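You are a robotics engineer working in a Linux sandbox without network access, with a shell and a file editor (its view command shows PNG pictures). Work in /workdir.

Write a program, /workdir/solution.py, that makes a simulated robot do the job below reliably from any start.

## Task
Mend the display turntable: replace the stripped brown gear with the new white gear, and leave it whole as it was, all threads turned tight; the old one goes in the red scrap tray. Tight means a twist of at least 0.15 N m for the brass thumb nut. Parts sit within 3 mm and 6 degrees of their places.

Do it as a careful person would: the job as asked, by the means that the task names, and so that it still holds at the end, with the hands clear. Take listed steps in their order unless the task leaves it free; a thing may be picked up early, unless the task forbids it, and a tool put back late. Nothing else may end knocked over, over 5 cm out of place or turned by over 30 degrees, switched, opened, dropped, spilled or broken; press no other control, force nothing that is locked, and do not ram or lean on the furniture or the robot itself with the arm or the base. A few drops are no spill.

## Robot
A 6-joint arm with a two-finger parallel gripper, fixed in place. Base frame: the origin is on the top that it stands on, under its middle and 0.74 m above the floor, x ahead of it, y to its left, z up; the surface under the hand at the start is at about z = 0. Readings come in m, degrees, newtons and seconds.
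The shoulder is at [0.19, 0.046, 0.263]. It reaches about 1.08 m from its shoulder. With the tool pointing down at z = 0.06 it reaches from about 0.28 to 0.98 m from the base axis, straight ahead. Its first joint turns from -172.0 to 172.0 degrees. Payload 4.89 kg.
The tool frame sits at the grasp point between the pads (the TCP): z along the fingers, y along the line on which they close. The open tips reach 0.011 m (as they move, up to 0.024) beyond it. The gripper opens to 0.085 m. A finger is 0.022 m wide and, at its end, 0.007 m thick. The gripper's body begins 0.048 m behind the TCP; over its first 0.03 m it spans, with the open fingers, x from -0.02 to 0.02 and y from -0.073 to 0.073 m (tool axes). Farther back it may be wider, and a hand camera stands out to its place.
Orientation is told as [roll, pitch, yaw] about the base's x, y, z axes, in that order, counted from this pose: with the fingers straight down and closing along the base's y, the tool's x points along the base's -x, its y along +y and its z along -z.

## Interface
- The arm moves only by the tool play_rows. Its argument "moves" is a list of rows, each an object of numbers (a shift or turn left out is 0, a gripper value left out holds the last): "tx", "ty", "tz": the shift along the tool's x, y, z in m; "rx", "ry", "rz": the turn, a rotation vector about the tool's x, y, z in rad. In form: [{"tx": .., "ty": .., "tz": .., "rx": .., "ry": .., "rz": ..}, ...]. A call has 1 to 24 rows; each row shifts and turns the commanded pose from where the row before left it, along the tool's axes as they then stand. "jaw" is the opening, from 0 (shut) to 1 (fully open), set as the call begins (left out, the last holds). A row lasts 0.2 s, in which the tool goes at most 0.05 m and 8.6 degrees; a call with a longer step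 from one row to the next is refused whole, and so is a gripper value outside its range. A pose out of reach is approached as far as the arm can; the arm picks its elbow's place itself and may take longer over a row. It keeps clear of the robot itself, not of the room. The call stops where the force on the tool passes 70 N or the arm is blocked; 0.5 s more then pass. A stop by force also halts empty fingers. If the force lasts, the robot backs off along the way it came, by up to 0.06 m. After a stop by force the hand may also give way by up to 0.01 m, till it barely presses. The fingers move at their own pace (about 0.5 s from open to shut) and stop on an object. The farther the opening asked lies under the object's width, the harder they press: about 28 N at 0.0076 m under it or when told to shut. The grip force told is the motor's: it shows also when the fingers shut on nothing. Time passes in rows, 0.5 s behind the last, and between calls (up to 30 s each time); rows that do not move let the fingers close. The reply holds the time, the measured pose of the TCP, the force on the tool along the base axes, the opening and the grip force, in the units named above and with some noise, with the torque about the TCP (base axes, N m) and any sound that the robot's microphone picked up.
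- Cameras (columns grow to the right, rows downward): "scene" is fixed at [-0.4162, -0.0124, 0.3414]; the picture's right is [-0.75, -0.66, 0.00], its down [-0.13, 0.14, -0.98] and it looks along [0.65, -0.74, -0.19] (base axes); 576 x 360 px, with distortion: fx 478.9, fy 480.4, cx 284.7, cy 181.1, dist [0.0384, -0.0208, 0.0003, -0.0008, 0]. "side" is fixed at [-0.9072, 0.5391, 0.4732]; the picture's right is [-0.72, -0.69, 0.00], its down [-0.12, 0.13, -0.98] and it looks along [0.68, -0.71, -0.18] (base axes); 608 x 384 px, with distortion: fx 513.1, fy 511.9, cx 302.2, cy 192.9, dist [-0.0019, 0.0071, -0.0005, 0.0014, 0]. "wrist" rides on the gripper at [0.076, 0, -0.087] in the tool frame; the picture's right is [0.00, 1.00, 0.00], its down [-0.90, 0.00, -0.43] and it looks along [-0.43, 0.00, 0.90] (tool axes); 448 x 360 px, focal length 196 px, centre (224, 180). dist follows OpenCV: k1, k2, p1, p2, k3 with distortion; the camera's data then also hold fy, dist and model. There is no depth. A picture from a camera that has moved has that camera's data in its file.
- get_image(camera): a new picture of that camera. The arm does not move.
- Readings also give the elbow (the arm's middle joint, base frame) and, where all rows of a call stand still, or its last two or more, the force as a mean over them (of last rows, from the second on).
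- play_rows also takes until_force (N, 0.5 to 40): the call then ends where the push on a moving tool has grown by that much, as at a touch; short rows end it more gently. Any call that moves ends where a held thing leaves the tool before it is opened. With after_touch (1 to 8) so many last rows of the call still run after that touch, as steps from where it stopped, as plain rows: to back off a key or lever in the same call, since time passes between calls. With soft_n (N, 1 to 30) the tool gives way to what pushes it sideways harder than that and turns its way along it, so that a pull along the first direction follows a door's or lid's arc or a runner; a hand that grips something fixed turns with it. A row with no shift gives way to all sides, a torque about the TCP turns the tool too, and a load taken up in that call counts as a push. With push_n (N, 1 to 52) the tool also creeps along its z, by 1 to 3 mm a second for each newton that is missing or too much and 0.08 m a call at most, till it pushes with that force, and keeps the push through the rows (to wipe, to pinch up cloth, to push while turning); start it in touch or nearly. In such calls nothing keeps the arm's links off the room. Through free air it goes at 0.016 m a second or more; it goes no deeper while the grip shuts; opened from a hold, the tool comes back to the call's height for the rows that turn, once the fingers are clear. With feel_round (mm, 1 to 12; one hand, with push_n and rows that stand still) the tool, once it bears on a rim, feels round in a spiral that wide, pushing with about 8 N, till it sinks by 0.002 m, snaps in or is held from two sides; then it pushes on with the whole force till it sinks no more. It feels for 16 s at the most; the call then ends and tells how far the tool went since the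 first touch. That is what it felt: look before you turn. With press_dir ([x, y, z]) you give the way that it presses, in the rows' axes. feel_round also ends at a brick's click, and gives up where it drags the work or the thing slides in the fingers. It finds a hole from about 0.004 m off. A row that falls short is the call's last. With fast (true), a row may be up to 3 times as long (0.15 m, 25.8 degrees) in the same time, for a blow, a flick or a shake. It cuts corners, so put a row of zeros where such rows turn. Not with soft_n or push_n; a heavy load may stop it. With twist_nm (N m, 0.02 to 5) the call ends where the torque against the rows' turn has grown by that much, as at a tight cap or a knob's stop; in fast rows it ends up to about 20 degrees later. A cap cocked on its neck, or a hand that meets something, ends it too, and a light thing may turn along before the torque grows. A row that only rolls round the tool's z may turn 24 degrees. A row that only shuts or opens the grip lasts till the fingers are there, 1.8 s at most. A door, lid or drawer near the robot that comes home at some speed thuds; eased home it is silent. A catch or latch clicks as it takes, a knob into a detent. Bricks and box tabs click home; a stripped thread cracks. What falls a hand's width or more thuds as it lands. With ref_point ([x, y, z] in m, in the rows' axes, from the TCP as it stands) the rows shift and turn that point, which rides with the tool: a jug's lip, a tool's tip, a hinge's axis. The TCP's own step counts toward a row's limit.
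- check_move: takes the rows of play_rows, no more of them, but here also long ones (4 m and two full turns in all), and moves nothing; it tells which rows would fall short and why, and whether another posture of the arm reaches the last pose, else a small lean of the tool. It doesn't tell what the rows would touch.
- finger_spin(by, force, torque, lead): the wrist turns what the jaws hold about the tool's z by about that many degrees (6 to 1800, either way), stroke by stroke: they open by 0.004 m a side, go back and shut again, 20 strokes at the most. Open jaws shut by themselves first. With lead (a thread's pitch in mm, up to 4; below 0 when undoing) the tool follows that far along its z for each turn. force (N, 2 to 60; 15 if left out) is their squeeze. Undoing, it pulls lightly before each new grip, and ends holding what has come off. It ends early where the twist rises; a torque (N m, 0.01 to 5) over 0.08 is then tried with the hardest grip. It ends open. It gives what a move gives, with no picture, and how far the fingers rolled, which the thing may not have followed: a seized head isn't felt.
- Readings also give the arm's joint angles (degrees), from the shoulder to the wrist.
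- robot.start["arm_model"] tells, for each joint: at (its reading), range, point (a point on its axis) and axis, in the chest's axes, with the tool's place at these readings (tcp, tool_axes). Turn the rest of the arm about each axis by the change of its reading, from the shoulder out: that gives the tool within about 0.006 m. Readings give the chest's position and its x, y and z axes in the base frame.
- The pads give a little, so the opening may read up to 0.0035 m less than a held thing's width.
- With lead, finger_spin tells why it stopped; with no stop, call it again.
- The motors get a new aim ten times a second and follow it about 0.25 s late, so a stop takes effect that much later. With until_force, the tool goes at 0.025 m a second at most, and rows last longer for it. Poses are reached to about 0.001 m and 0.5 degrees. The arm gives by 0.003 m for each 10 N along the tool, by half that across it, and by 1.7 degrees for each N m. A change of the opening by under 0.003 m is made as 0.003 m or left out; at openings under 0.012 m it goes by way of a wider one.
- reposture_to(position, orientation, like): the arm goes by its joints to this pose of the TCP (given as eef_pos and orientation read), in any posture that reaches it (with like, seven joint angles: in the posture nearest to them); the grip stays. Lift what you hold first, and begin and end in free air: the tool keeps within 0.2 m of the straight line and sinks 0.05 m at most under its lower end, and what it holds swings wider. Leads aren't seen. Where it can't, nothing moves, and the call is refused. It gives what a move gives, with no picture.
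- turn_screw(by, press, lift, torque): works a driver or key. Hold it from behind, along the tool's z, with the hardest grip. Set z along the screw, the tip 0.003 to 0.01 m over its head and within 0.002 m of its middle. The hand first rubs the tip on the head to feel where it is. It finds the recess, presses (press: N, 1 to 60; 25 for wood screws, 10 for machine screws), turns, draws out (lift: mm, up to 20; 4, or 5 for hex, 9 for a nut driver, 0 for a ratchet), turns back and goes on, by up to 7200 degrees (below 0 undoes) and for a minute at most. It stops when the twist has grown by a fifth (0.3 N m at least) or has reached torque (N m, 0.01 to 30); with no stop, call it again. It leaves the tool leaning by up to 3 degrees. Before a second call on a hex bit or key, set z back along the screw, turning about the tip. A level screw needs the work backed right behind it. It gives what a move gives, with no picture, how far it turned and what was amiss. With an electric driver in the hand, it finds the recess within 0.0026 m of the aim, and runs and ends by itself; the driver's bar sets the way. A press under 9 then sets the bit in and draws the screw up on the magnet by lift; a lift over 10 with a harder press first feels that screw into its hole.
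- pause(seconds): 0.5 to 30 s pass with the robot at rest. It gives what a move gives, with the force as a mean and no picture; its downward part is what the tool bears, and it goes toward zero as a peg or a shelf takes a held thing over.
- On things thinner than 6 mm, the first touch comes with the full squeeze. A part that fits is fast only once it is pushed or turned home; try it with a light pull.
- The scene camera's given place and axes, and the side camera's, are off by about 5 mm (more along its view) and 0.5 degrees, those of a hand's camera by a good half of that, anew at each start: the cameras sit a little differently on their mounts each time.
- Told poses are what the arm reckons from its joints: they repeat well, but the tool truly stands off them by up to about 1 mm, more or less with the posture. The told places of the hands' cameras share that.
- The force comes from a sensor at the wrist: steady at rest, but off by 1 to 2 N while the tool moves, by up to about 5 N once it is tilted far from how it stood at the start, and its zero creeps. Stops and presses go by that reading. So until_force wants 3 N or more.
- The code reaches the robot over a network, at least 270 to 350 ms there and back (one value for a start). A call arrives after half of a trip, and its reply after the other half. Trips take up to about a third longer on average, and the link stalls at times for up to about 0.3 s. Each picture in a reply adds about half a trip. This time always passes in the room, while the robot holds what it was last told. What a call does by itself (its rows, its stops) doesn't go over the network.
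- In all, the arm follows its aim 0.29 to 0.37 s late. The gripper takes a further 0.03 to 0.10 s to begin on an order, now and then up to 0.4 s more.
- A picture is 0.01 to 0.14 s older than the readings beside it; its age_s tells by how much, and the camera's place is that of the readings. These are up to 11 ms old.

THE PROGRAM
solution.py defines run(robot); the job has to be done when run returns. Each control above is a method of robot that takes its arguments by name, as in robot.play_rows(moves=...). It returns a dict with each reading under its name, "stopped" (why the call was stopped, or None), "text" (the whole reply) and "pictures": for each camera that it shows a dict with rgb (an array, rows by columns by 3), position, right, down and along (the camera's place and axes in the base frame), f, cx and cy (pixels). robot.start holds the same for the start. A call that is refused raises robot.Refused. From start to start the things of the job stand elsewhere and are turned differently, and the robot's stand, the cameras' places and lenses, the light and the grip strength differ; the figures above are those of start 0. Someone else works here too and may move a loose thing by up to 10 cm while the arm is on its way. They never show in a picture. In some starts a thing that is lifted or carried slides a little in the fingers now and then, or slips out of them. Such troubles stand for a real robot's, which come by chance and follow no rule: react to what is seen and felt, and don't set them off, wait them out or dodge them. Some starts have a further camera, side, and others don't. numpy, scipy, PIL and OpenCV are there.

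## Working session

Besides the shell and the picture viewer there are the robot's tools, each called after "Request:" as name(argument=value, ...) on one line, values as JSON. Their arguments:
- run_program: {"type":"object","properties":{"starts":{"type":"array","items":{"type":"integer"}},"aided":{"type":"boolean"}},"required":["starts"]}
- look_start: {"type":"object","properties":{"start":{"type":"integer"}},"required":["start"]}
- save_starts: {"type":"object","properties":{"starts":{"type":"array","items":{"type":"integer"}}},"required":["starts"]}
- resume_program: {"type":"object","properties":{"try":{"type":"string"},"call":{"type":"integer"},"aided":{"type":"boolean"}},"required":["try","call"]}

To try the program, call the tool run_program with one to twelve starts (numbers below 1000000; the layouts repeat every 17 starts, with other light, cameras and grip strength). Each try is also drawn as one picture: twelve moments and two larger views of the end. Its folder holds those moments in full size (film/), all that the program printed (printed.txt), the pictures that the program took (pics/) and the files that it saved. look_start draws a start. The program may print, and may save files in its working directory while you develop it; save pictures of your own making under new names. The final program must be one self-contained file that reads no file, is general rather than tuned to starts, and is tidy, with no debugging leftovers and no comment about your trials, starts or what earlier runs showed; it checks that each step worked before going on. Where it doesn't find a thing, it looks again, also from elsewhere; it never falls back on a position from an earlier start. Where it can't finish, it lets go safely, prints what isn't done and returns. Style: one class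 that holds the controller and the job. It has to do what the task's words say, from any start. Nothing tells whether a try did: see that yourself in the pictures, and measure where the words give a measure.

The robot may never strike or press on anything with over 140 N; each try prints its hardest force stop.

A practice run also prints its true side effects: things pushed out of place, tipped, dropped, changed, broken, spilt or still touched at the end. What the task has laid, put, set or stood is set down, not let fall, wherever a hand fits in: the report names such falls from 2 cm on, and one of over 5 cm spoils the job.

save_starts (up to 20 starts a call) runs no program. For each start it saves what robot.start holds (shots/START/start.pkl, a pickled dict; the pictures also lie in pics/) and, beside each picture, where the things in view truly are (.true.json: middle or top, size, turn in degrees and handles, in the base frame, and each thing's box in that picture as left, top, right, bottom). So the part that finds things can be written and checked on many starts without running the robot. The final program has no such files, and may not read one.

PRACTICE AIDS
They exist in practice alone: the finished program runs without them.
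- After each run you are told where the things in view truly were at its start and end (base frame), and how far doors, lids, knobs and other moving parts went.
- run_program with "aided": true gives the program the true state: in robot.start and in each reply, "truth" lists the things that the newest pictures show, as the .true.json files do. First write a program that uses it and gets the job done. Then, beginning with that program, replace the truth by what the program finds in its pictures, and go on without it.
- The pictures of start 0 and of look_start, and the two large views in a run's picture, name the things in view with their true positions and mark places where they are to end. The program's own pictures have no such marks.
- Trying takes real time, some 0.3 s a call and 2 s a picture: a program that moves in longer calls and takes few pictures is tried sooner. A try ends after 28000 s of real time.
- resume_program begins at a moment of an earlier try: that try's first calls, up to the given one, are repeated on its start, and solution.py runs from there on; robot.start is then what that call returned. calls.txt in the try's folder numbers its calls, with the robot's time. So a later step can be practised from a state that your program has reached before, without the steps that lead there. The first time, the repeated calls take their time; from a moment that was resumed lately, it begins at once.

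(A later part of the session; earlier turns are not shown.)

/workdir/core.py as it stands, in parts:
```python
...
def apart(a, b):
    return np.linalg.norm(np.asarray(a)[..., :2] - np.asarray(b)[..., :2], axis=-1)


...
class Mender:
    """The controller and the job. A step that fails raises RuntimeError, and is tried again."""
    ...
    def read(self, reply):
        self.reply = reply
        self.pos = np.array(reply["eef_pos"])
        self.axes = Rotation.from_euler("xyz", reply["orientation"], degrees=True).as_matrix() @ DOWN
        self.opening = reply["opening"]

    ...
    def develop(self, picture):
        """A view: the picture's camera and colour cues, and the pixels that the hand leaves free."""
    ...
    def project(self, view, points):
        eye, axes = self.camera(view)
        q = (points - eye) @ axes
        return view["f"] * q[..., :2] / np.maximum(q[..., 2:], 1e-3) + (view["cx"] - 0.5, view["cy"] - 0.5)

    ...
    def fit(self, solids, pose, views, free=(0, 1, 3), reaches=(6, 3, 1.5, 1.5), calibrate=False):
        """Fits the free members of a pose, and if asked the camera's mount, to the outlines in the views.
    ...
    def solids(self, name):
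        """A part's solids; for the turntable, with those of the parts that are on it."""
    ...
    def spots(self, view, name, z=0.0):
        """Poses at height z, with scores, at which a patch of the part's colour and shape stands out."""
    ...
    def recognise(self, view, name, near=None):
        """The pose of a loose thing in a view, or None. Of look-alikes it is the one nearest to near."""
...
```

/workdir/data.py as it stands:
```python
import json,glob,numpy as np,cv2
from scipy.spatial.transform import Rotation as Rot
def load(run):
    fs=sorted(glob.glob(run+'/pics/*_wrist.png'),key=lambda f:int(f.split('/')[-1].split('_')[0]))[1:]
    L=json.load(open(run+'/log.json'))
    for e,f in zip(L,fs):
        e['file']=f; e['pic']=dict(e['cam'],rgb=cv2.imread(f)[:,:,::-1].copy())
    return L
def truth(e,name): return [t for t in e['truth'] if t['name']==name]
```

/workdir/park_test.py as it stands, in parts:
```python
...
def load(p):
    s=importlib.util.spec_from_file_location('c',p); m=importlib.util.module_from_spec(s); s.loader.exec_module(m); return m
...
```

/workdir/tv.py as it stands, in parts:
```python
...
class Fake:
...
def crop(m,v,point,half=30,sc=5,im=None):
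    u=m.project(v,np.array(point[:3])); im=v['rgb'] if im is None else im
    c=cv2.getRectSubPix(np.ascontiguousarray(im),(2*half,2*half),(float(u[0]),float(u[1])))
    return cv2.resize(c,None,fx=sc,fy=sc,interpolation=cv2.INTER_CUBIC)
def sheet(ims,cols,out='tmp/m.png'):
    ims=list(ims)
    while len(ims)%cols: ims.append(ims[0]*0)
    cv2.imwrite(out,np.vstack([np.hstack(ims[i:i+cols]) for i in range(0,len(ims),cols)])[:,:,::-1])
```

```bash
cd /workdir; cp core.py solution.py; cp core.py tmp/core_029.py; diff tmp/core_027.py core.py; python3 -m pyflakes solution.py 2>/dev/null; python3 -c "import ast;ast.parse(open('solution.py').read())"; grep -n "open(\|truth\|print(" solution.py
```

```text
286a287,294
>     def overhead(self, point):
>         """The place at carrying height from which a point is come at; for a far one it lies nearer the robot."""
>         excess = max(np.hypot(*point[:2]) - EASY_REACH, 0)
>         return np.append(point[:2], CARRY) - excess * spin(self.facing(point))[:, 0]
> 
>     def rise(self, **how):
>         self.move(self.overhead(self.aim), trust=0, **how)
> 
289,291c297,298
<         clear = max(CARRY, min(z, self.aim[2]))
<         if self.aim[2] < clear - 0.01:
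<             self.level(clear, must=must)
---
>         if self.aim[2] < CARRY - 0.01:
>             self.rise(must=must)
753c760,762
<                 in_tray = apart(spot, last) < 0.08 or apart(spot, self.loose.get("scrap tray", last)) < 0.07
---
>                 in_tray = "scrap tray" in self.loose and apart(spot, self.loose["scrap tray"]) < 0.08
>                 if in_tray and part.blob.cue == "red":
>                     continue
755c764,765
<                 if fresh and self.off_turntable(spot) > 0 and (in_tray or self.room(spot) > CELL):
---
>                 likely = in_tray or apart(spot, last) < 0.08 or self.room(spot) > CELL
>                 if fresh and likely and self.off_turntable(spot) > 0:
757c767
<                     yield [spot], 0.008, 0.006, part.tilts
---
>                     yield [spot], 0.008 if part.size < SMALL else 0.014, 0.006, part.tilts
873c883
<         self.move((*point[:2], self.aim[2]), yaw, lean, jaw=(width + 0.012) / 0.085)
---
>         self.move((*self.overhead(point)[:2], self.aim[2]), yaw, lean, jaw=(width + 0.012) / 0.085)
907c917
<         self.level(CARRY)
---
>         self.rise()
934,935c944
<         before = tray + CARRY * UP - max(np.linalg.norm(tray) - EASY_REACH, 0) * outward
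<         self.travel(before, yaw)
---
>         self.travel(self.overhead(tray), yaw)
940c949
<                 self.move(before, lean=UPRIGHT)
---
>                 self.move(self.overhead(tray), lean=UPRIGHT)
978c987
<             if self.reaches([(*point[:2], CARRY), point], yaw, lean):
---
>             if self.reaches([self.overhead(point), point + 0.03 * UP, point], yaw, lean):
980c989
<                 self.travel(point, yaw, lean=lean)
---
>                 self.travel(self.overhead(point), yaw, lean=lean)
1094:                        print(f"The {name} bears a twist of {twist:.2f} N m.")
1175:                print(f"Trouble: {trouble}.")
1186:        print("Not done: " + "; ".join(step[0] for step in steps) + "." if steps else "The turntable is mended.")
```

Request:
run_program(starts=[65,66,67,68,69,70,71,72,73,74,75,76])

```text
start 65: the program ran to its end; ended at 1255 s after 595 calls; force stops 0; side effects: none; picture: runs/029_start65/film.png
truly, at the start (base frame, m): turntable base middle [0.193, -0.631, 0.054], turned -86.0 degrees; large blue gear middle [0.192, -0.615, 0.053], turned -86.0 degrees; new white gear middle [0.357, -0.44, 0.014], turned 122.0 degrees; red gear bridge middle [0.193, -0.631, 0.061], turned -86.0 degrees; turntable platter middle [0.192, -0.615, 0.087], turned -86.0 degrees; brass thumb nut middle [0.188, -0.557, 0.066], turned -86.0 degrees; brass thumb nut middle [0.198, -0.705, 0.066], turned -86.0 degrees; white spindle cap middle [0.192, -0.615, 0.106], turned -86.0 degrees; stripped brown gear middle [0.197, -0.665, 0.039], turned -86.0 degrees; red scrap tray top [0.268, -0.869, 0.004], turned -75.0 degrees; blue spares tray middle [0.339, -0.434, 0.006], turned -96.0 degrees; blue t-shirt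 middle [0.287, -0.092, 0.046], its own corners (two of the hem, then the upper outer ends) [[0.293, -0.065, 0.046], [0.195, -0.104, 0.001], [0.272, -0.067, 0.001], [0.353, -0.208, 0.001]], the middle of its top edge [0.277, -0.123, 0.008], 12% lying open
truly, at the end (base frame, m): turntable base middle [0.191, -0.63, 0.054], turned -86.0 degrees; large blue gear middle [0.19, -0.614, 0.053], turned -85.0 degrees; new white gear middle [0.194, -0.664, 0.039], turned -29.0 degrees; red gear bridge middle [0.191, -0.63, 0.061], turned -86.0 degrees; turntable platter middle [0.19, -0.614, 0.087], turned -86.0 degrees; brass thumb nut middle [0.196, -0.704, 0.066], turned -98.0 degrees; brass thumb nut middle [0.186, -0.556, 0.066], turned -107.0 degrees; white spindle cap middle [0.19, -0.614, 0.106], turned -86.0 degrees; stripped brown gear middle [0.266, -0.868, 0.014], turned 20.0 degrees; red scrap tray top [0.268, -0.869, 0.004], turned -75.0 degrees; red scrap tray middle [0.268, -0.869, 0.011], turned -75.0 degrees; turntable leaflet middle [0.53, -0.587, 0.133], turned -89.0 degrees; yellow duster middle [0.243, -1.176, 0.016], its own corners [[0.288, -1.143, 0.001], [0.353, -1.23, 0.001], [0.149, -1.136, 0.005], [0.131, -1.103, 0.011]], 24% lying open
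The far nut bears a twist of 0.34 N m.
The near nut bears a twist of 0.22 N m.
The turntable is mended.

start 66: the program ran to its end; ended at 971 s after 498 calls; force stops 0; side effects: none; picture: runs/029_start66/film.png
truly, at the start (base frame, m): turntable base middle [0.209, -0.512, 0.054], turned -30.0 degrees; large blue gear middle [0.195, -0.503, 0.053], turned -30.0 degrees; new white gear middle [0.333, -0.217, 0.014], turned 133.0 degrees; red gear bridge middle [0.209, -0.512, 0.061], turned -30.0 degrees; turntable platter middle [0.195, -0.503, 0.087], turned -30.0 degrees; brass thumb nut middle [0.145, -0.474, 0.066], turned -30.0 degrees; brass thumb nut middle [0.273, -0.549, 0.066], turned -30.0 degrees; white spindle cap middle [0.195, -0.503, 0.106], turned -30.0 degrees; stripped brown gear middle [0.24, -0.528, 0.039], turned -30.0 degrees; red scrap tray top [0.27, -0.72, 0.004], turned -94.0 degrees; blue spares tray middle [0.303, -0.194, 0.006], turned -113.0 degrees; blue t-shirt middle [0.287, 0.058, 0.046], its own corners (two of the hem, then the upper outer ends) [[0.293, 0.085, 0.046], [0.195, 0.046, 0.001], [0.272, 0.084, 0.001], [0.353, -0.057, 0.001]], the middle of its top edge [0.277, 0.027, 0.008], 12% lying open
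truly, at the end (base frame, m): turntable base middle [0.207, -0.51, 0.054], turned -31.0 degrees; large blue gear middle [0.194, -0.502, 0.053], turned -30.0 degrees; new white gear middle [0.333, -0.217, 0.014], turned 133.0 degrees; red gear bridge middle [0.036, -0.789, 0.01], turned -133.0 degrees; turntable platter middle [0.401, -0.584, 0.009], turned -30.0 degrees; brass thumb nut middle [0.049, -0.624, 0.007], turned -24.0 degrees; brass thumb nut middle [-0.009, -0.593, 0.007], turned -34.0 degrees; white spindle cap middle [0.11, -0.655, 0.009], turned -30.0 degrees; stripped brown gear middle [0.27, -0.719, 0.014], turned 6.0 degrees; red scrap tray top [0.27, -0.72, 0.004], turned -94.0 degrees; blue spares tray middle [0.303, -0.194, 0.006], turned -113.0 degrees; red scrap tray middle [0.27, -0.72, 0.011], turned -94.0 degrees
Trouble: the white gear was not found.
Trouble: the white gear was not found.
Trouble: the white gear was not found.
Trouble: the white gear was not found.
Trouble: the white gear was not found.
Not done: put the white gear on; put the bridge on; put the far nut on; put the near nut on; put the platter on; put the cap on; see that the brown gear is in the scrap tray.

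start 67: the program ran to its end; ended at 1305 s after 563 calls; force stops 0; side effects: none; picture: runs/029_start67/film.png
truly, at the start (base frame, m): turntable base middle [0.308, -0.521, 0.054], turned -96.0 degrees; large blue gear middle [0.31, -0.505, 0.053], turned -96.0 degrees; new white gear middle [0.273, -0.26, 0.014], turned -126.0 degrees; red gear bridge middle [0.308, -0.521, 0.061], turned -96.0 degrees; turntable platter middle [0.31, -0.505, 0.087], turned -96.0 degrees; brass thumb nut middle [0.316, -0.447, 0.066], turned -96.0 degrees; brass thumb nut middle [0.3, -0.594, 0.066], turned -96.0 degrees; white spindle cap middle [0.31, -0.505, 0.106], turned -96.0 degrees; stripped brown gear middle [0.306, -0.555, 0.039], turned -96.0 degrees; red scrap tray top [0.341, -0.784, 0.004], turned -75.0 degrees
truly, at the end (base frame, m): turntable base middle [0.307, -0.52, 0.054], turned -97.0 degrees; large blue gear middle [0.309, -0.504, 0.053], turned -97.0 degrees; new white gear middle [0.303, -0.554, 0.039], turned 84.0 degrees; red gear bridge middle [0.307, -0.52, 0.061], turned -96.0 degrees; turntable platter middle [0.308, -0.504, 0.087], turned -96.0 degrees; brass thumb nut middle [0.315, -0.447, 0.066], turned -119.0 degrees; brass thumb nut middle [0.298, -0.594, 0.066], turned -107.0 degrees; white spindle cap middle [0.309, -0.504, 0.106], turned -96.0 degrees; stripped brown gear middle [0.341, -0.783, 0.014], turned -64.0 degrees; red scrap tray top [0.341, -0.784, 0.004], turned -75.0 degrees; red scrap tray middle [0.341, -0.784, 0.011], turned -75.0 degrees; turntable leaflet middle [0.56, -0.483, 0.133], turned -85.0 degrees; yellow duster middle [0.243, -1.026, 0.016], its own corners [[0.289, -0.993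, 0.001], [0.353, -1.079, 0.001], [0.149, -0.986, 0.005], [0.131, -0.953, 0.011]], 24% lying open
The far nut bears a twist of 0.24 N m.
The near nut bears a twist of 0.25 N m.
The turntable is mended.

start 68: the program ran to its end; ended at 1291 s after 579 calls; force stops 0; side effects: none; picture: runs/029_start68/film.png
truly, at the start (base frame, m): turntable base middle [0.161, -0.61, 0.054], turned -121.0 degrees; large blue gear middle [0.17, -0.596, 0.053], turned -121.0 degrees; new white gear middle [0.285, -0.42, 0.014], turned -150.0 degrees; red gear bridge middle [0.161, -0.61, 0.061], turned -121.0 degrees; turntable platter middle [0.17, -0.596, 0.087], turned -121.0 degrees; brass thumb nut middle [0.2, -0.546, 0.066], turned -121.0 degrees; brass thumb nut middle [0.123, -0.673, 0.066], turned -121.0 degrees; white spindle cap middle [0.17, -0.596, 0.106], turned -121.0 degrees; stripped brown gear middle [0.145, -0.64, 0.039], turned -121.0 degrees; red scrap tray top [0.311, -0.934, 0.004], turned -76.0 degrees
truly, at the end (base frame, m): turntable base middle [0.16, -0.607, 0.054], turned -121.0 degrees; large blue gear middle [0.168, -0.593, 0.053], turned -120.0 degrees; new white gear middle [0.142, -0.636, 0.039], turned -64.0 degrees; red gear bridge middle [0.159, -0.607, 0.061], turned -121.0 degrees; turntable platter middle [0.168, -0.593, 0.087], turned -121.0 degrees; brass thumb nut middle [0.198, -0.543, 0.066], turned -118.0 degrees; brass thumb nut middle [0.121, -0.67, 0.066], turned -121.0 degrees; white spindle cap middle [0.168, -0.593, 0.106], turned -121.0 degrees; stripped brown gear middle [0.307, -0.904, 0.014], turned 9.0 degrees; red scrap tray top [0.311, -0.934, 0.004], turned -76.0 degrees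; red scrap tray middle [0.311, -0.934, 0.011], turned -76.0 degrees; turntable leaflet middle [0.545, -0.662, 0.133], turned -85.0 degrees; yellow duster middle [0.243, -1.176, 0.016], its own corners [[0.289, -1.143, 0.001], [0.353, -1.229, 0.001], [0.149, -1.136, 0.005], [0.131, -1.103, 0.011]], 24% lying open
The far nut bears a twist of 0.32 N m.
The near nut bears a twist of 0.27 N m.
The turntable is mended.

start 69: the program ran to its end; ended at 1236 s after 552 calls; force stops 0; side effects: none; picture: runs/029_start69/film.png
truly, at the start (base frame, m): turntable base middle [0.287, -0.618, 0.054], turned -132.0 degrees; large blue gear middle [0.297, -0.606, 0.053], turned -132.0 degrees; new white gear middle [0.311, -0.338, 0.014], turned -178.0 degrees; red gear bridge middle [0.287, -0.618, 0.061], turned -132.0 degrees; turntable platter middle [0.297, -0.606, 0.087], turned -132.0 degrees; brass thumb nut middle [0.336, -0.563, 0.066], turned -132.0 degrees; brass thumb nut middle [0.237, -0.673, 0.066], turned -132.0 degrees; white spindle cap middle [0.297, -0.606, 0.106], turned -132.0 degrees; stripped brown gear middle [0.265, -0.645, 0.039], turned -132.0 degrees; red scrap tray top [0.27, -0.87, 0.004], turned -85.0 degrees; blue spares tray middle [0.339, -0.364, 0.006], turned -90.0 degrees; blue t-shirt middle [0.287, -0.092, 0.046], its own corners (two of the hem, then the upper outer ends) [[0.293, -0.065, 0.046], [0.195, -0.104, 0.001], [0.272, -0.066, 0.001], [0.353, -0.207, 0.001]], the middle of its top edge [0.277, -0.123, 0.008], 12% lying open; turntable leaflet middle [0.521, -0.68, 0.133], turned -91.0 degrees
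truly, at the end (base frame, m): turntable base middle [0.287, -0.615, 0.054], turned -131.0 degrees; large blue gear middle [0.297, -0.603, 0.053], turned -131.0 degrees; new white gear middle [0.264, -0.64, 0.039], turned 167.0 degrees; red gear bridge middle [0.286, -0.614, 0.061], turned -131.0 degrees; turntable platter middle [0.297, -0.603, 0.087], turned -132.0 degrees; brass thumb nut middle [0.335, -0.559, 0.066], turned -142.0 degrees; brass thumb nut middle [0.238, -0.67, 0.066], turned -132.0 degrees; white spindle cap middle [0.297, -0.603, 0.106], turned -131.0 degrees; stripped brown gear middle [0.272, -0.87, 0.014], turned -85.0 degrees; red scrap tray top [0.27, -0.87, 0.004], turned -85.0 degrees; red scrap tray middle [0.27, -0.87, 0.011], turned -85.0 degrees; turntable leaflet middle [0.521, -0.68, 0.133], turned -91.0 degrees; yellow duster middle [0.243, -1.176, 0.016], its own corners [[0.289, -1.143, 0.001], [0.353, -1.229, 0.001], [0.149, -1.136, 0.005], [0.131, -1.103, 0.011]], 24% lying open
The far nut bears a twist of 0.22 N m.
The near nut bears a twist of 0.25 N m.
The turntable is mended.

start 70: the program ran to its end; ended at 1330 s after 588 calls; force stops 0; side effects: none; picture: runs/029_start70/film.png
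truly, at the start (base frame, m): turntable base middle [0.294, -0.69, 0.054], turned -49.0 degrees; large blue gear middle [0.283, -0.677, 0.053], turned -49.0 degrees; new white gear middle [0.303, -0.389, 0.014], turned -37.0 degrees; red gear bridge middle [0.294, -0.69, 0.061], turned -49.0 degrees; turntable platter middle [0.283, -0.677, 0.087], turned -49.0 degrees; brass thumb nut middle [0.245, -0.634, 0.066], turned -49.0 degrees; brass thumb nut middle [0.342, -0.745, 0.066], turned -49.0 degrees; white spindle cap middle [0.283, -0.677, 0.106], turned -49.0 degrees; stripped brown gear middle [0.317, -0.715, 0.039], turned -49.0 degrees; red scrap tray top [0.343, -0.909, 0.004], turned -100.0 degrees; turntable leaflet middle [0.535, -0.662, 0.133], turned -90.0 degrees; blue spares tray middle [0.331, -0.381, 0.006], turned -122.0 degrees
truly, at the end (base frame, m): turntable base middle [0.293, -0.685, 0.054], turned -49.0 degrees; large blue gear middle [0.283, -0.673, 0.053], turned -49.0 degrees; new white gear middle [0.316, -0.712, 0.039], turned -32.0 degrees; red gear bridge middle [0.293, -0.685, 0.061], turned -49.0 degrees; turntable platter middle [0.283, -0.674, 0.087], turned -49.0 degrees; brass thumb nut middle [0.245, -0.629, 0.066], turned -66.0 degrees; brass thumb nut middle [0.342, -0.741, 0.066], turned -70.0 degrees; white spindle cap middle [0.283, -0.673, 0.106], turned -49.0 degrees; stripped brown gear middle [0.341, -0.885, 0.014], turned -5.0 degrees; red scrap tray top [0.343, -0.909, 0.004], turned -100.0 degrees; red scrap tray middle [0.343, -0.909, 0.011], turned -100.0 degrees; turntable leaflet middle [0.535, -0.662, 0.133], turned -90.0 degrees; yellow duster middle [0.243, -1.176, 0.016], its own corners [[0.288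, -1.143, 0.001], [0.353, -1.23, 0.001], [0.149, -1.136, 0.005], [0.131, -1.103, 0.011]], 24% lying open
Trouble: the fingers missed the far nut.
The far nut bears a twist of 0.24 N m.
The near nut bears a twist of 0.22 N m.
The turntable is mended.

start 71: the program ran to its end; ended at 1382 s after 582 calls; force stops 0; side effects: none; picture: runs/029_start71/film.png
truly, at the start (base frame, m): turntable base middle [0.164, -0.613, 0.054], turned -104.0 degrees; large blue gear middle [0.167, -0.597, 0.053], turned -104.0 degrees; new white gear middle [0.292, -0.392, 0.014], turned -102.0 degrees; red gear bridge middle [0.164, -0.613, 0.061], turned -104.0 degrees; turntable platter middle [0.167, -0.597, 0.087], turned -104.0 degrees; brass thumb nut middle [0.181, -0.541, 0.066], turned -104.0 degrees; brass thumb nut middle [0.146, -0.685, 0.066], turned -104.0 degrees; white spindle cap middle [0.167, -0.597, 0.106], turned -104.0 degrees; stripped brown gear middle [0.157, -0.647, 0.039], turned -104.0 degrees; red scrap tray top [0.271, -0.904, 0.004], turned -103.0 degrees; turntable leaflet middle [0.531, -0.638, 0.133], turned -101.0 degrees; blue spares tray middle [0.307, -0.372, 0.006], turned -83.0 degrees
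truly, at the end (base frame, m): turntable base middle [0.166, -0.613, 0.054], turned -103.0 degrees; large blue gear middle [0.17, -0.597, 0.053], turned -102.0 degrees; new white gear middle [0.158, -0.646, 0.039], turned 116.0 degrees; red gear bridge middle [0.167, -0.613, 0.061], turned -104.0 degrees; turntable platter middle [0.17, -0.597, 0.087], turned -104.0 degrees; brass thumb nut middle [0.183, -0.541, 0.066], turned -126.0 degrees; brass thumb nut middle [0.149, -0.685, 0.066], turned -111.0 degrees; white spindle cap middle [0.17, -0.597, 0.106], turned -104.0 degrees; stripped brown gear middle [0.27, -0.888, 0.014], turned -10.0 degrees; red scrap tray top [0.271, -0.904, 0.004], turned -103.0 degrees; red scrap tray middle [0.271, -0.904, 0.011], turned -103.0 degrees; turntable leaflet middle [0.531, -0.638, 0.133], turned -101.0 degrees; yellow duster middle [0.243, -1.176, 0.016], its own corners [[0.289, -1.143, 0.001], [0.353, -1.229, 0.001], [0.149, -1.136, 0.005], [0.131, -1.103, 0.011]], 24% lying open
The far nut bears a twist of 0.22 N m.
The near nut bears a twist of 0.22 N m.
The turntable is mended.

start 72: the program ran to its end; ended at 1388 s after 598 calls; force stops 0; side effects: none; picture: runs/029_start72/film.png
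truly, at the start (base frame, m): turntable base middle [0.659, 0.209, 0.054], turned -2.0 degrees; large blue gear middle [0.643, 0.209, 0.053], turned -2.0 degrees; new white gear middle [0.35, 0.331, 0.014], turned -92.0 degrees; red gear bridge middle [0.659, 0.209, 0.061], turned -2.0 degrees; turntable platter middle [0.643, 0.209, 0.087], turned -2.0 degrees; brass thumb nut middle [0.585, 0.211, 0.066], turned -2.0 degrees; brass thumb nut middle [0.733, 0.206, 0.066], turned -2.0 degrees; white spindle cap middle [0.643, 0.209, 0.106], turned -2.0 degrees; stripped brown gear middle [0.694, 0.209, 0.039], turned -2.0 degrees; red scrap tray top [0.868, 0.306, 0.004], turned 10.0 degrees
truly, at the end (base frame, m): turntable base middle [0.656, 0.21, 0.054], turned -2.0 degrees; large blue gear middle [0.64, 0.211, 0.053], turned -2.0 degrees; new white gear middle [0.69, 0.209, 0.039], turned -105.0 degrees; red gear bridge middle [0.655, 0.21, 0.061], turned -2.0 degrees; turntable platter middle [0.64, 0.211, 0.087], turned -2.0 degrees; brass thumb nut middle [0.582, 0.213, 0.066], turned -27.0 degrees; brass thumb nut middle [0.73, 0.208, 0.066], turned -2.0 degrees; white spindle cap middle [0.64, 0.211, 0.106], turned -2.0 degrees; stripped brown gear middle [0.866, 0.309, 0.014], turned 98.0 degrees; red scrap tray top [0.868, 0.306, 0.004], turned 10.0 degrees; red scrap tray middle [0.868, 0.306, 0.011], turned 10.0 degrees; turntable leaflet middle [0.599, 0.52, 0.133], turned 6.0 degrees; yellow duster middle [1.126, 0.243, 0.016], its own corners [[1.093, 0.288, 0.001], [1.18, 0.353, 0.001], [1.086, 0.149, 0.005], [1.053, 0.131, 0.011]], 24% lying open
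Trouble: the fingers missed the far nut.
The far nut bears a twist of 0.24 N m.
The near nut bears a twist of 0.24 N m.
The turntable is mended.

start 73: the program ran to its end; ended at 1428 s after 636 calls; force stops 0; side effects: none; picture: runs/029_start73/film.png
truly, at the start (base frame, m): turntable base middle [0.282, -0.468, 0.054], turned -146.0 degrees; large blue gear middle [0.295, -0.459, 0.053], turned -146.0 degrees; new white gear middle [0.316, -0.191, 0.014], turned -60.0 degrees; red gear bridge middle [0.282, -0.468, 0.061], turned -146.0 degrees; turntable platter middle [0.295, -0.459, 0.087], turned -146.0 degrees; brass thumb nut middle [0.221, -0.51, 0.066], turned -146.0 degrees; white spindle cap middle [0.295, -0.459, 0.106], turned -146.0 degrees; stripped brown gear middle [0.254, -0.489, 0.039], turned -146.0 degrees; red scrap tray top [0.31, -0.703, 0.004], turned -80.0 degrees; turntable leaflet middle [0.534, -0.534, 0.133], turned -88.0 degrees; red scrap tray middle [0.31, -0.703, 0.011], turned -80.0 degrees; blue spares tray middle [0.358, -0.213, 0.006], turned -66.0 degrees
truly, at the end (base frame, m): turntable base middle [0.285, -0.466, 0.054], turned -146.0 degrees; large blue gear middle [0.298, -0.457, 0.053], turned -146.0 degrees; new white gear middle [0.256, -0.485, 0.039], turned 172.0 degrees; red gear bridge middle [0.285, -0.465, 0.061], turned -146.0 degrees; turntable platter middle [0.298, -0.457, 0.087], turned -146.0 degrees; brass thumb nut middle [0.223, -0.507, 0.066], turned -141.0 degrees; white spindle cap middle [0.298, -0.457, 0.107], turned -145.0 degrees; stripped brown gear middle [0.312, -0.701, 0.014], turned 10.0 degrees; red scrap tray top [0.31, -0.703, 0.004], turned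 -80.0 degrees; red scrap tray middle [0.31, -0.703, 0.011], turned -80.0 degrees; turntable leaflet middle [0.534, -0.534, 0.133], turned -88.0 degrees; yellow duster middle [0.243, -1.026, 0.016], its own corners [[0.289, -0.993, 0.001], [0.353, -1.079, 0.001], [0.149, -0.986, 0.005], [0.131, -0.953, 0.011]], 24% lying open
Trouble: the bridge slipped out of the fingers.
The far nut bears a twist of 0.23 N m.
The near nut bears a twist of 0.23 N m.
The turntable is mended.

start 74: the program ran to its end; ended at 1340 s after 606 calls; force stops 0; side effects: none; picture: runs/029_start74/film.png
truly, at the start (base frame, m): turntable base middle [0.245, -0.533, 0.054], turned -117.0 degrees; large blue gear middle [0.252, -0.519, 0.053], turned -117.0 degrees; new white gear middle [0.296, -0.178, 0.014], turned -167.0 degrees; red gear bridge middle [0.245, -0.533, 0.061], turned -117.0 degrees; turntable platter middle [0.252, -0.519, 0.087], turned -117.0 degrees; brass thumb nut middle [0.279, -0.468, 0.066], turned -117.0 degrees; brass thumb nut middle [0.211, -0.599, 0.066], turned -117.0 degrees; white spindle cap middle [0.252, -0.519, 0.106], turned -117.0 degrees; red scrap tray top [0.293, -0.746, 0.004], turned -89.0 degrees; turntable leaflet middle [0.533, -0.53, 0.133], turned -81.0 degrees; blue spares tray middle [0.304, -0.217, 0.006], turned -109.0 degrees; red scrap tray middle [0.293, -0.746, 0.011], turned -89.0 degrees
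truly, at the end (base frame, m): turntable base middle [0.247, -0.533, 0.054], turned -118.0 degrees; large blue gear middle [0.255, -0.518, 0.053], turned -118.0 degrees; new white gear middle [0.231, -0.563, 0.039], turned 159.0 degrees; red gear bridge middle [0.248, -0.533, 0.061], turned -118.0 degrees; turntable platter middle [0.255, -0.519, 0.087], turned -118.0 degrees; brass thumb nut middle [0.282, -0.467, 0.066], turned -144.0 degrees; brass thumb nut middle [0.213, -0.598, 0.066], turned -140.0 degrees; white spindle cap middle [0.255, -0.518, 0.106], turned -117.0 degrees; stripped brown gear middle [0.295, -0.745, 0.014], turned 8.0 degrees; red scrap tray top [0.293, -0.746, 0.004], turned -89.0 degrees; red scrap tray middle [0.293, -0.746, 0.011], turned -89.0 degrees; turntable leaflet middle [0.533, -0.53, 0.133], turned -81.0 degrees; yellow duster middle [0.243, -1.026, 0.016], its own corners [[0.289, -0.993, 0.001], [0.353, -1.079, 0.001], [0.149, -0.986, 0.005], [0.131, -0.953, 0.011]], 24% lying open
The far nut bears a twist of 0.24 N m.
The near nut bears a twist of 0.23 N m.
The turntable is mended.

start 75: the program ran to its end; ended at 1293 s after 562 calls; force stops 0; side effects: none; picture: runs/029_start75/film.png
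truly, at the start (base frame, m): turntable base middle [0.193, -0.59, 0.054], turned -68.0 degrees; large blue gear middle [0.187, -0.575, 0.053], turned -68.0 degrees; new white gear middle [0.339, -0.389, 0.014], turned 113.0 degrees; red gear bridge middle [0.193, -0.59, 0.061], turned -68.0 degrees; turntable platter middle [0.187, -0.575, 0.087], turned -68.0 degrees; brass thumb nut middle [0.165, -0.521, 0.066], turned -68.0 degrees; brass thumb nut middle [0.22, -0.658, 0.066], turned -68.0 degrees; white spindle cap middle [0.187, -0.575, 0.106], turned -68.0 degrees; stripped brown gear middle [0.207, -0.621, 0.039], turned -68.0 degrees; red scrap tray top [0.355, -0.934, 0.004], turned -127.0 degrees
truly, at the end (base frame, m): turntable base middle [0.193, -0.586, 0.054], turned -68.0 degrees; large blue gear middle [0.187, -0.571, 0.053], turned -68.0 degrees; new white gear middle [0.205, -0.618, 0.039], turned 29.0 degrees; red gear bridge middle [0.192, -0.585, 0.061], turned -68.0 degrees; turntable platter middle [0.187, -0.571, 0.087], turned -68.0 degrees; brass thumb nut middle [0.165, -0.517, 0.066], turned -72.0 degrees; brass thumb nut middle [0.221, -0.654, 0.066], turned -89.0 degrees; white spindle cap middle [0.187, -0.571, 0.106], turned -68.0 degrees; stripped brown gear middle [0.351, -0.913, 0.014], turned -110.0 degrees; red scrap tray top [0.355, -0.934, 0.004], turned -127.0 degrees; red scrap tray middle [0.355, -0.934, 0.011], turned -127.0 degrees; turntable leaflet middle [0.535, -0.607, 0.133], turned -91.0 degrees; yellow duster middle [0.243, -1.176, 0.016], its own corners [[0.289, -1.143, 0.001], [0.353, -1.229, 0.001], [0.149, -1.136, 0.005], [0.131, -1.103, 0.011]], 24% lying open
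The far nut bears a twist of 0.24 N m.
The near nut bears a twist of 0.22 N m.
The turntable is mended.

start 76: the program ran to its end; ended at 1382 s after 603 calls; force stops 0; side effects: none; picture: runs/029_start76/film.png
truly, at the start (base frame, m): turntable base middle [0.334, -0.703, 0.054], turned -71.0 degrees; large blue gear middle [0.329, -0.688, 0.053], turned -71.0 degrees; new white gear middle [0.324, -0.362, 0.014], turned -75.0 degrees; red gear bridge middle [0.334, -0.703, 0.061], turned -71.0 degrees; turntable platter middle [0.329, -0.688, 0.087], turned -71.0 degrees; brass thumb nut middle [0.31, -0.633, 0.066], turned -71.0 degrees; brass thumb nut middle [0.359, -0.773, 0.066], turned -71.0 degrees; white spindle cap middle [0.329, -0.688, 0.106], turned -71.0 degrees; stripped brown gear middle [0.347, -0.735, 0.039], turned -71.0 degrees; red scrap tray top [0.277, -0.928, 0.004], turned -102.0 degrees
truly, at the end (base frame, m): turntable base middle [0.338, -0.7, 0.054], turned -70.0 degrees; large blue gear middle [0.332, -0.685, 0.053], turned -71.0 degrees; new white gear middle [0.349, -0.732, 0.039], turned -27.0 degrees; red gear bridge middle [0.338, -0.7, 0.061], turned -71.0 degrees; turntable platter middle [0.332, -0.685, 0.087], turned -70.0 degrees; brass thumb nut middle [0.313, -0.63, 0.066], turned -84.0 degrees; brass thumb nut middle [0.363, -0.769, 0.066], turned -80.0 degrees; white spindle cap middle [0.332, -0.684, 0.106], turned -70.0 degrees; stripped brown gear middle [0.279, -0.902, 0.014], turned -100.0 degrees; red scrap tray top [0.277, -0.928, 0.004], turned -102.0 degrees; red scrap tray middle [0.277, -0.928, 0.011], turned -102.0 degrees; turntable leaflet middle [0.559, -0.583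, 0.133], turned -93.0 degrees; yellow duster middle [0.243, -1.176, 0.016], its own corners [[0.289, -1.143, 0.001], [0.353, -1.229, 0.001], [0.149, -1.136, 0.005], [0.131, -1.103, 0.011]], 24% lying open
The far nut bears a twist of 0.23 N m.
The near nut bears a twist of 0.23 N m.
Trouble: the platter slipped out of the fingers.
The turntable is mended.
```

```bash
cd /workdir; ls runs/029_start66 runs/029_start66/pics | head -40; ls runs/029_start66/pics | wc -l; cat runs/029_start66/pics/$(ls runs/029_start66/pics | grep json | sed -n 5p); head -30 runs/029_start66/calls.txt | cut -c1-200
```

```text
runs/029_start66:
calls.txt
film
film.png
pics
printed.txt
solution.py

runs/029_start66/pics:
000_scene.json
000_scene.png
000_side.json
000_side.png
000_wrist.json
000_wrist.png
007_wrist.json
007_wrist.png
009_wrist.json
009_wrist.png
012_wrist.json
012_wrist.png
014_wrist.json
014_wrist.png
018_wrist.json
018_wrist.png
020_wrist.json
020_wrist.png
023_wrist.json
023_wrist.png
025_wrist.json
025_wrist.png
029_wrist.json
029_wrist.png
040_wrist.json
040_wrist.png
044_wrist.json
044_wrist.png
055_wrist.json
055_wrist.png
058_wrist.json
178
{"position": [0.1338, -0.5197, 0.457], "right": [-0.0407, 0.9991, -0.0002], "down": [0.9001, 0.0368, 0.4342], "along": [0.4338, 0.0175, -0.9009], "f": 195.6, "cx": 224.0, "cy": 180.0, "age_s": 0.051}1 1.5 s play_rows
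2 2.7 s play_rows
3 5.5 s play_rows
4 5.8 s check_move
5 7.2 s play_rows
6 7.6 s get_image
7 10.0 s play_rows
8 10.4 s get_image
9 14.0 s play_rows
10 14.4 s get_image
11 18.0 s play_rows
12 18.4 s get_image
13 20.4 s play_rows
14 22.2 s play_rows
15 22.6 s get_image
16 24.6 s play_rows
17 24.9 s get_image
18 28.7 s play_rows
19 29.1 s get_image
20 33.0 s play_rows
21 33.3 s get_image
22 36.5 s play_rows
23 38.5 s play_rows
24 38.9 s get_image
25 40.4 s play_rows
26 42.0 s play_rows
27 44.2 s play_rows
28 45.6 s play_rows
29 47.8 s play_rows
30 49.0 s play_rows
```

View /workdir/runs/029_start66/film.png

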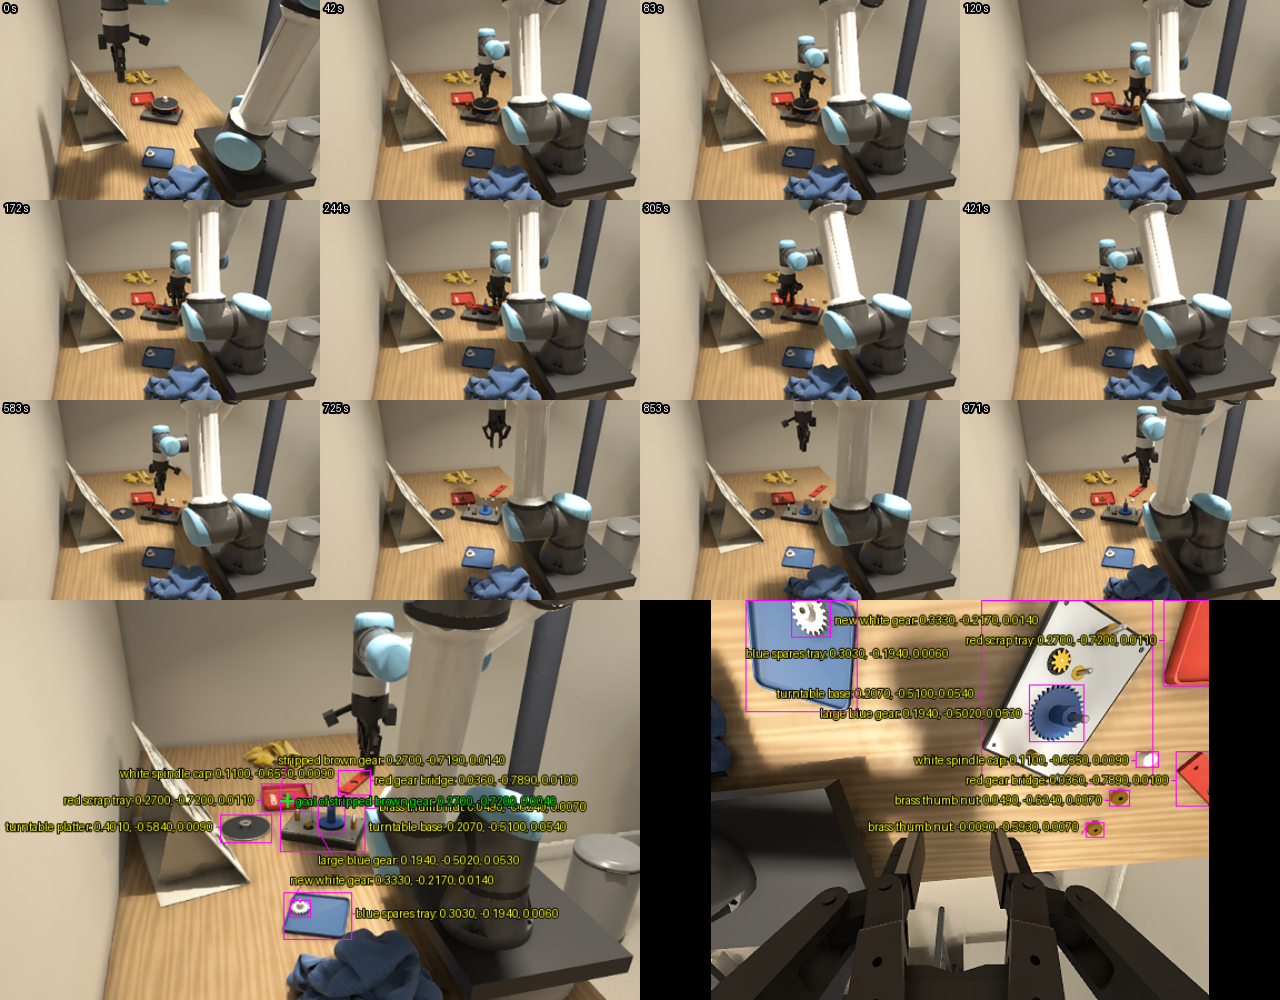

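```bash
cd /workdir; cat > rp.py <<'E'
from tv import *
import glob,json
def pics(run):
    out=[]
    for f in sorted(glob.glob(f'runs/{run}/pics/*_wrist.png'),key=lambda f:int(f.split('/')[-1].split('_')[0]))[1:]:
        c=json.load(open(f[:-4]+'.json')); c['rgb']=cv2.imread(f)[:,:,::-1].copy(); c['n']=int(f.split('/')[-1].split('_')[0]); out.append(c)
    return out
def mender():
    return Mender(Fake(dict(p=[0.3,0,0.3],o=[0,0,0],w=0.0,j=[0]*7)))
def view(m,c,opening=0.0):
    A=np.array([c['right'],c['down'],c['along']]).T; B=np.array([(0,1,0),(-0.9012,0,-0.4335),(-0.4335,0,0.9012)]).T
    m.axes=A@B.T; m.pos=np.array(c['position'])-m.axes@(0.076,0,-0.087); m.opening=opening
    return m.develop(c)
E
cat > t22.py <<'E'
from rp import *
P=pics('029_start66'); m=mender(); true=np.array([0.333,-0.217,0.004,0]); m.base=np.array([0.209,-0.512,0,-30]); m.fitted=[]
ims=[]
for i,c in enumerate(P[:34]):
    v=view(m,c,0.0 if i<8 else 0.028); u=m.project(v,true[:3]+(0,0,0.01))
    if not(0<u[0]<448 and 0<u[1]<297): print(c['n'],m.pos.round(2),'not in view'); continue
    sp=[(s,q) for s,q in m.spots(v,'white gear')]; near=[(s,q) for s,q in sp if apart(s,true)<0.025]
    txt=''
    if near:
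        s=near[0][0].copy(); s[2]=0.004; p,sh=m.fit(m.solids('white gear'),s,[v],(0,1)); txt='score %.2f share %.2f err %s'%(near[0][1],sh,((p-true)[:2]*1000).round(0))
    r=m.recognise(v,'white gear')
    print(c['n'],m.pos.round(2),u.round(0),len(sp),txt,'->',None if r is None else r.round(3))
    im=crop(m,v,true[:3],32,5); cv2.putText(im,str(c['n']),(5,25),0,.8,(255,255,0),2); ims.append(im)
print(m.gain); sheet(ims[:15],5)
E
python3 t22.py
```

```text
7 [ 0.26 -0.41  0.37] [298. 168.] 6  -> None
9 [ 0.21 -0.52  0.37] [341. 179.] 6  -> None
12 [ 0.21 -0.52  0.37] not in view
14 [ 0.21 -0.52  0.37] [70. 53.] 6  -> None
18 [ 0.18 -0.52  0.25] not in view
20 [ 0.2  -0.51  0.15] not in view
23 [ 0.21 -0.56  0.14] not in view
25 [ 0.24 -0.51  0.14] [431. 230.] 3  -> None
29 [ 0.19 -0.5   0.15] not in view
40 [ 0.3  -0.37  0.15] [355. 110.] 5  -> None
44 [ 0.11 -0.65  0.16] not in view
55 [ 0.26 -0.34  0.15] [339. 154.] 6  -> None
58 [ 0.38 -0.56  0.15] not in view
61 [ 0.19 -0.5   0.15] not in view
80 [ 0.14 -0.47  0.15] not in view
160 [ 0.3  -0.37  0.15] [356. 110.] 6  -> None
163 [ 0.05 -0.62  0.15] not in view
172 [ 0.27 -0.55  0.15] not in view
303 [ 0.3  -0.37  0.15] [357. 109.] 4  -> None
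309 [-0.01 -0.59  0.15] not in view
320 [ 0.28 -0.35  0.15] [341. 109.] 4  -> None
328 [ 0.04 -0.72  0.15] not in view
342 [ 0.06 -0.77  0.15] not in view
344 [ 0.22 -0.52  0.15] not in view
359 [ 0.24 -0.53  0.16] not in view
368 [ 0.33 -0.71  0.22] not in view
379 [ 0.21 -0.51  0.37] [338. 179.] 6  -> None
382 [ 0.21 -0.51  0.37] not in view
384 [ 0.21 -0.51  0.37] [74. 54.] 6  -> None
388 [ 0.07 -0.57  0.37] [376. 195.] 6  -> None
390 [ 0.07 -0.57  0.37] not in view
392 [ 0.07 -0.57  0.37] [ 6. 24.] 6  -> None
396 [ 0.35 -0.45  0.37] [322. 151.] 6  -> None
398 [ 0.35 -0.45  0.37] not in view
[0.98 1.01 0.96]
```

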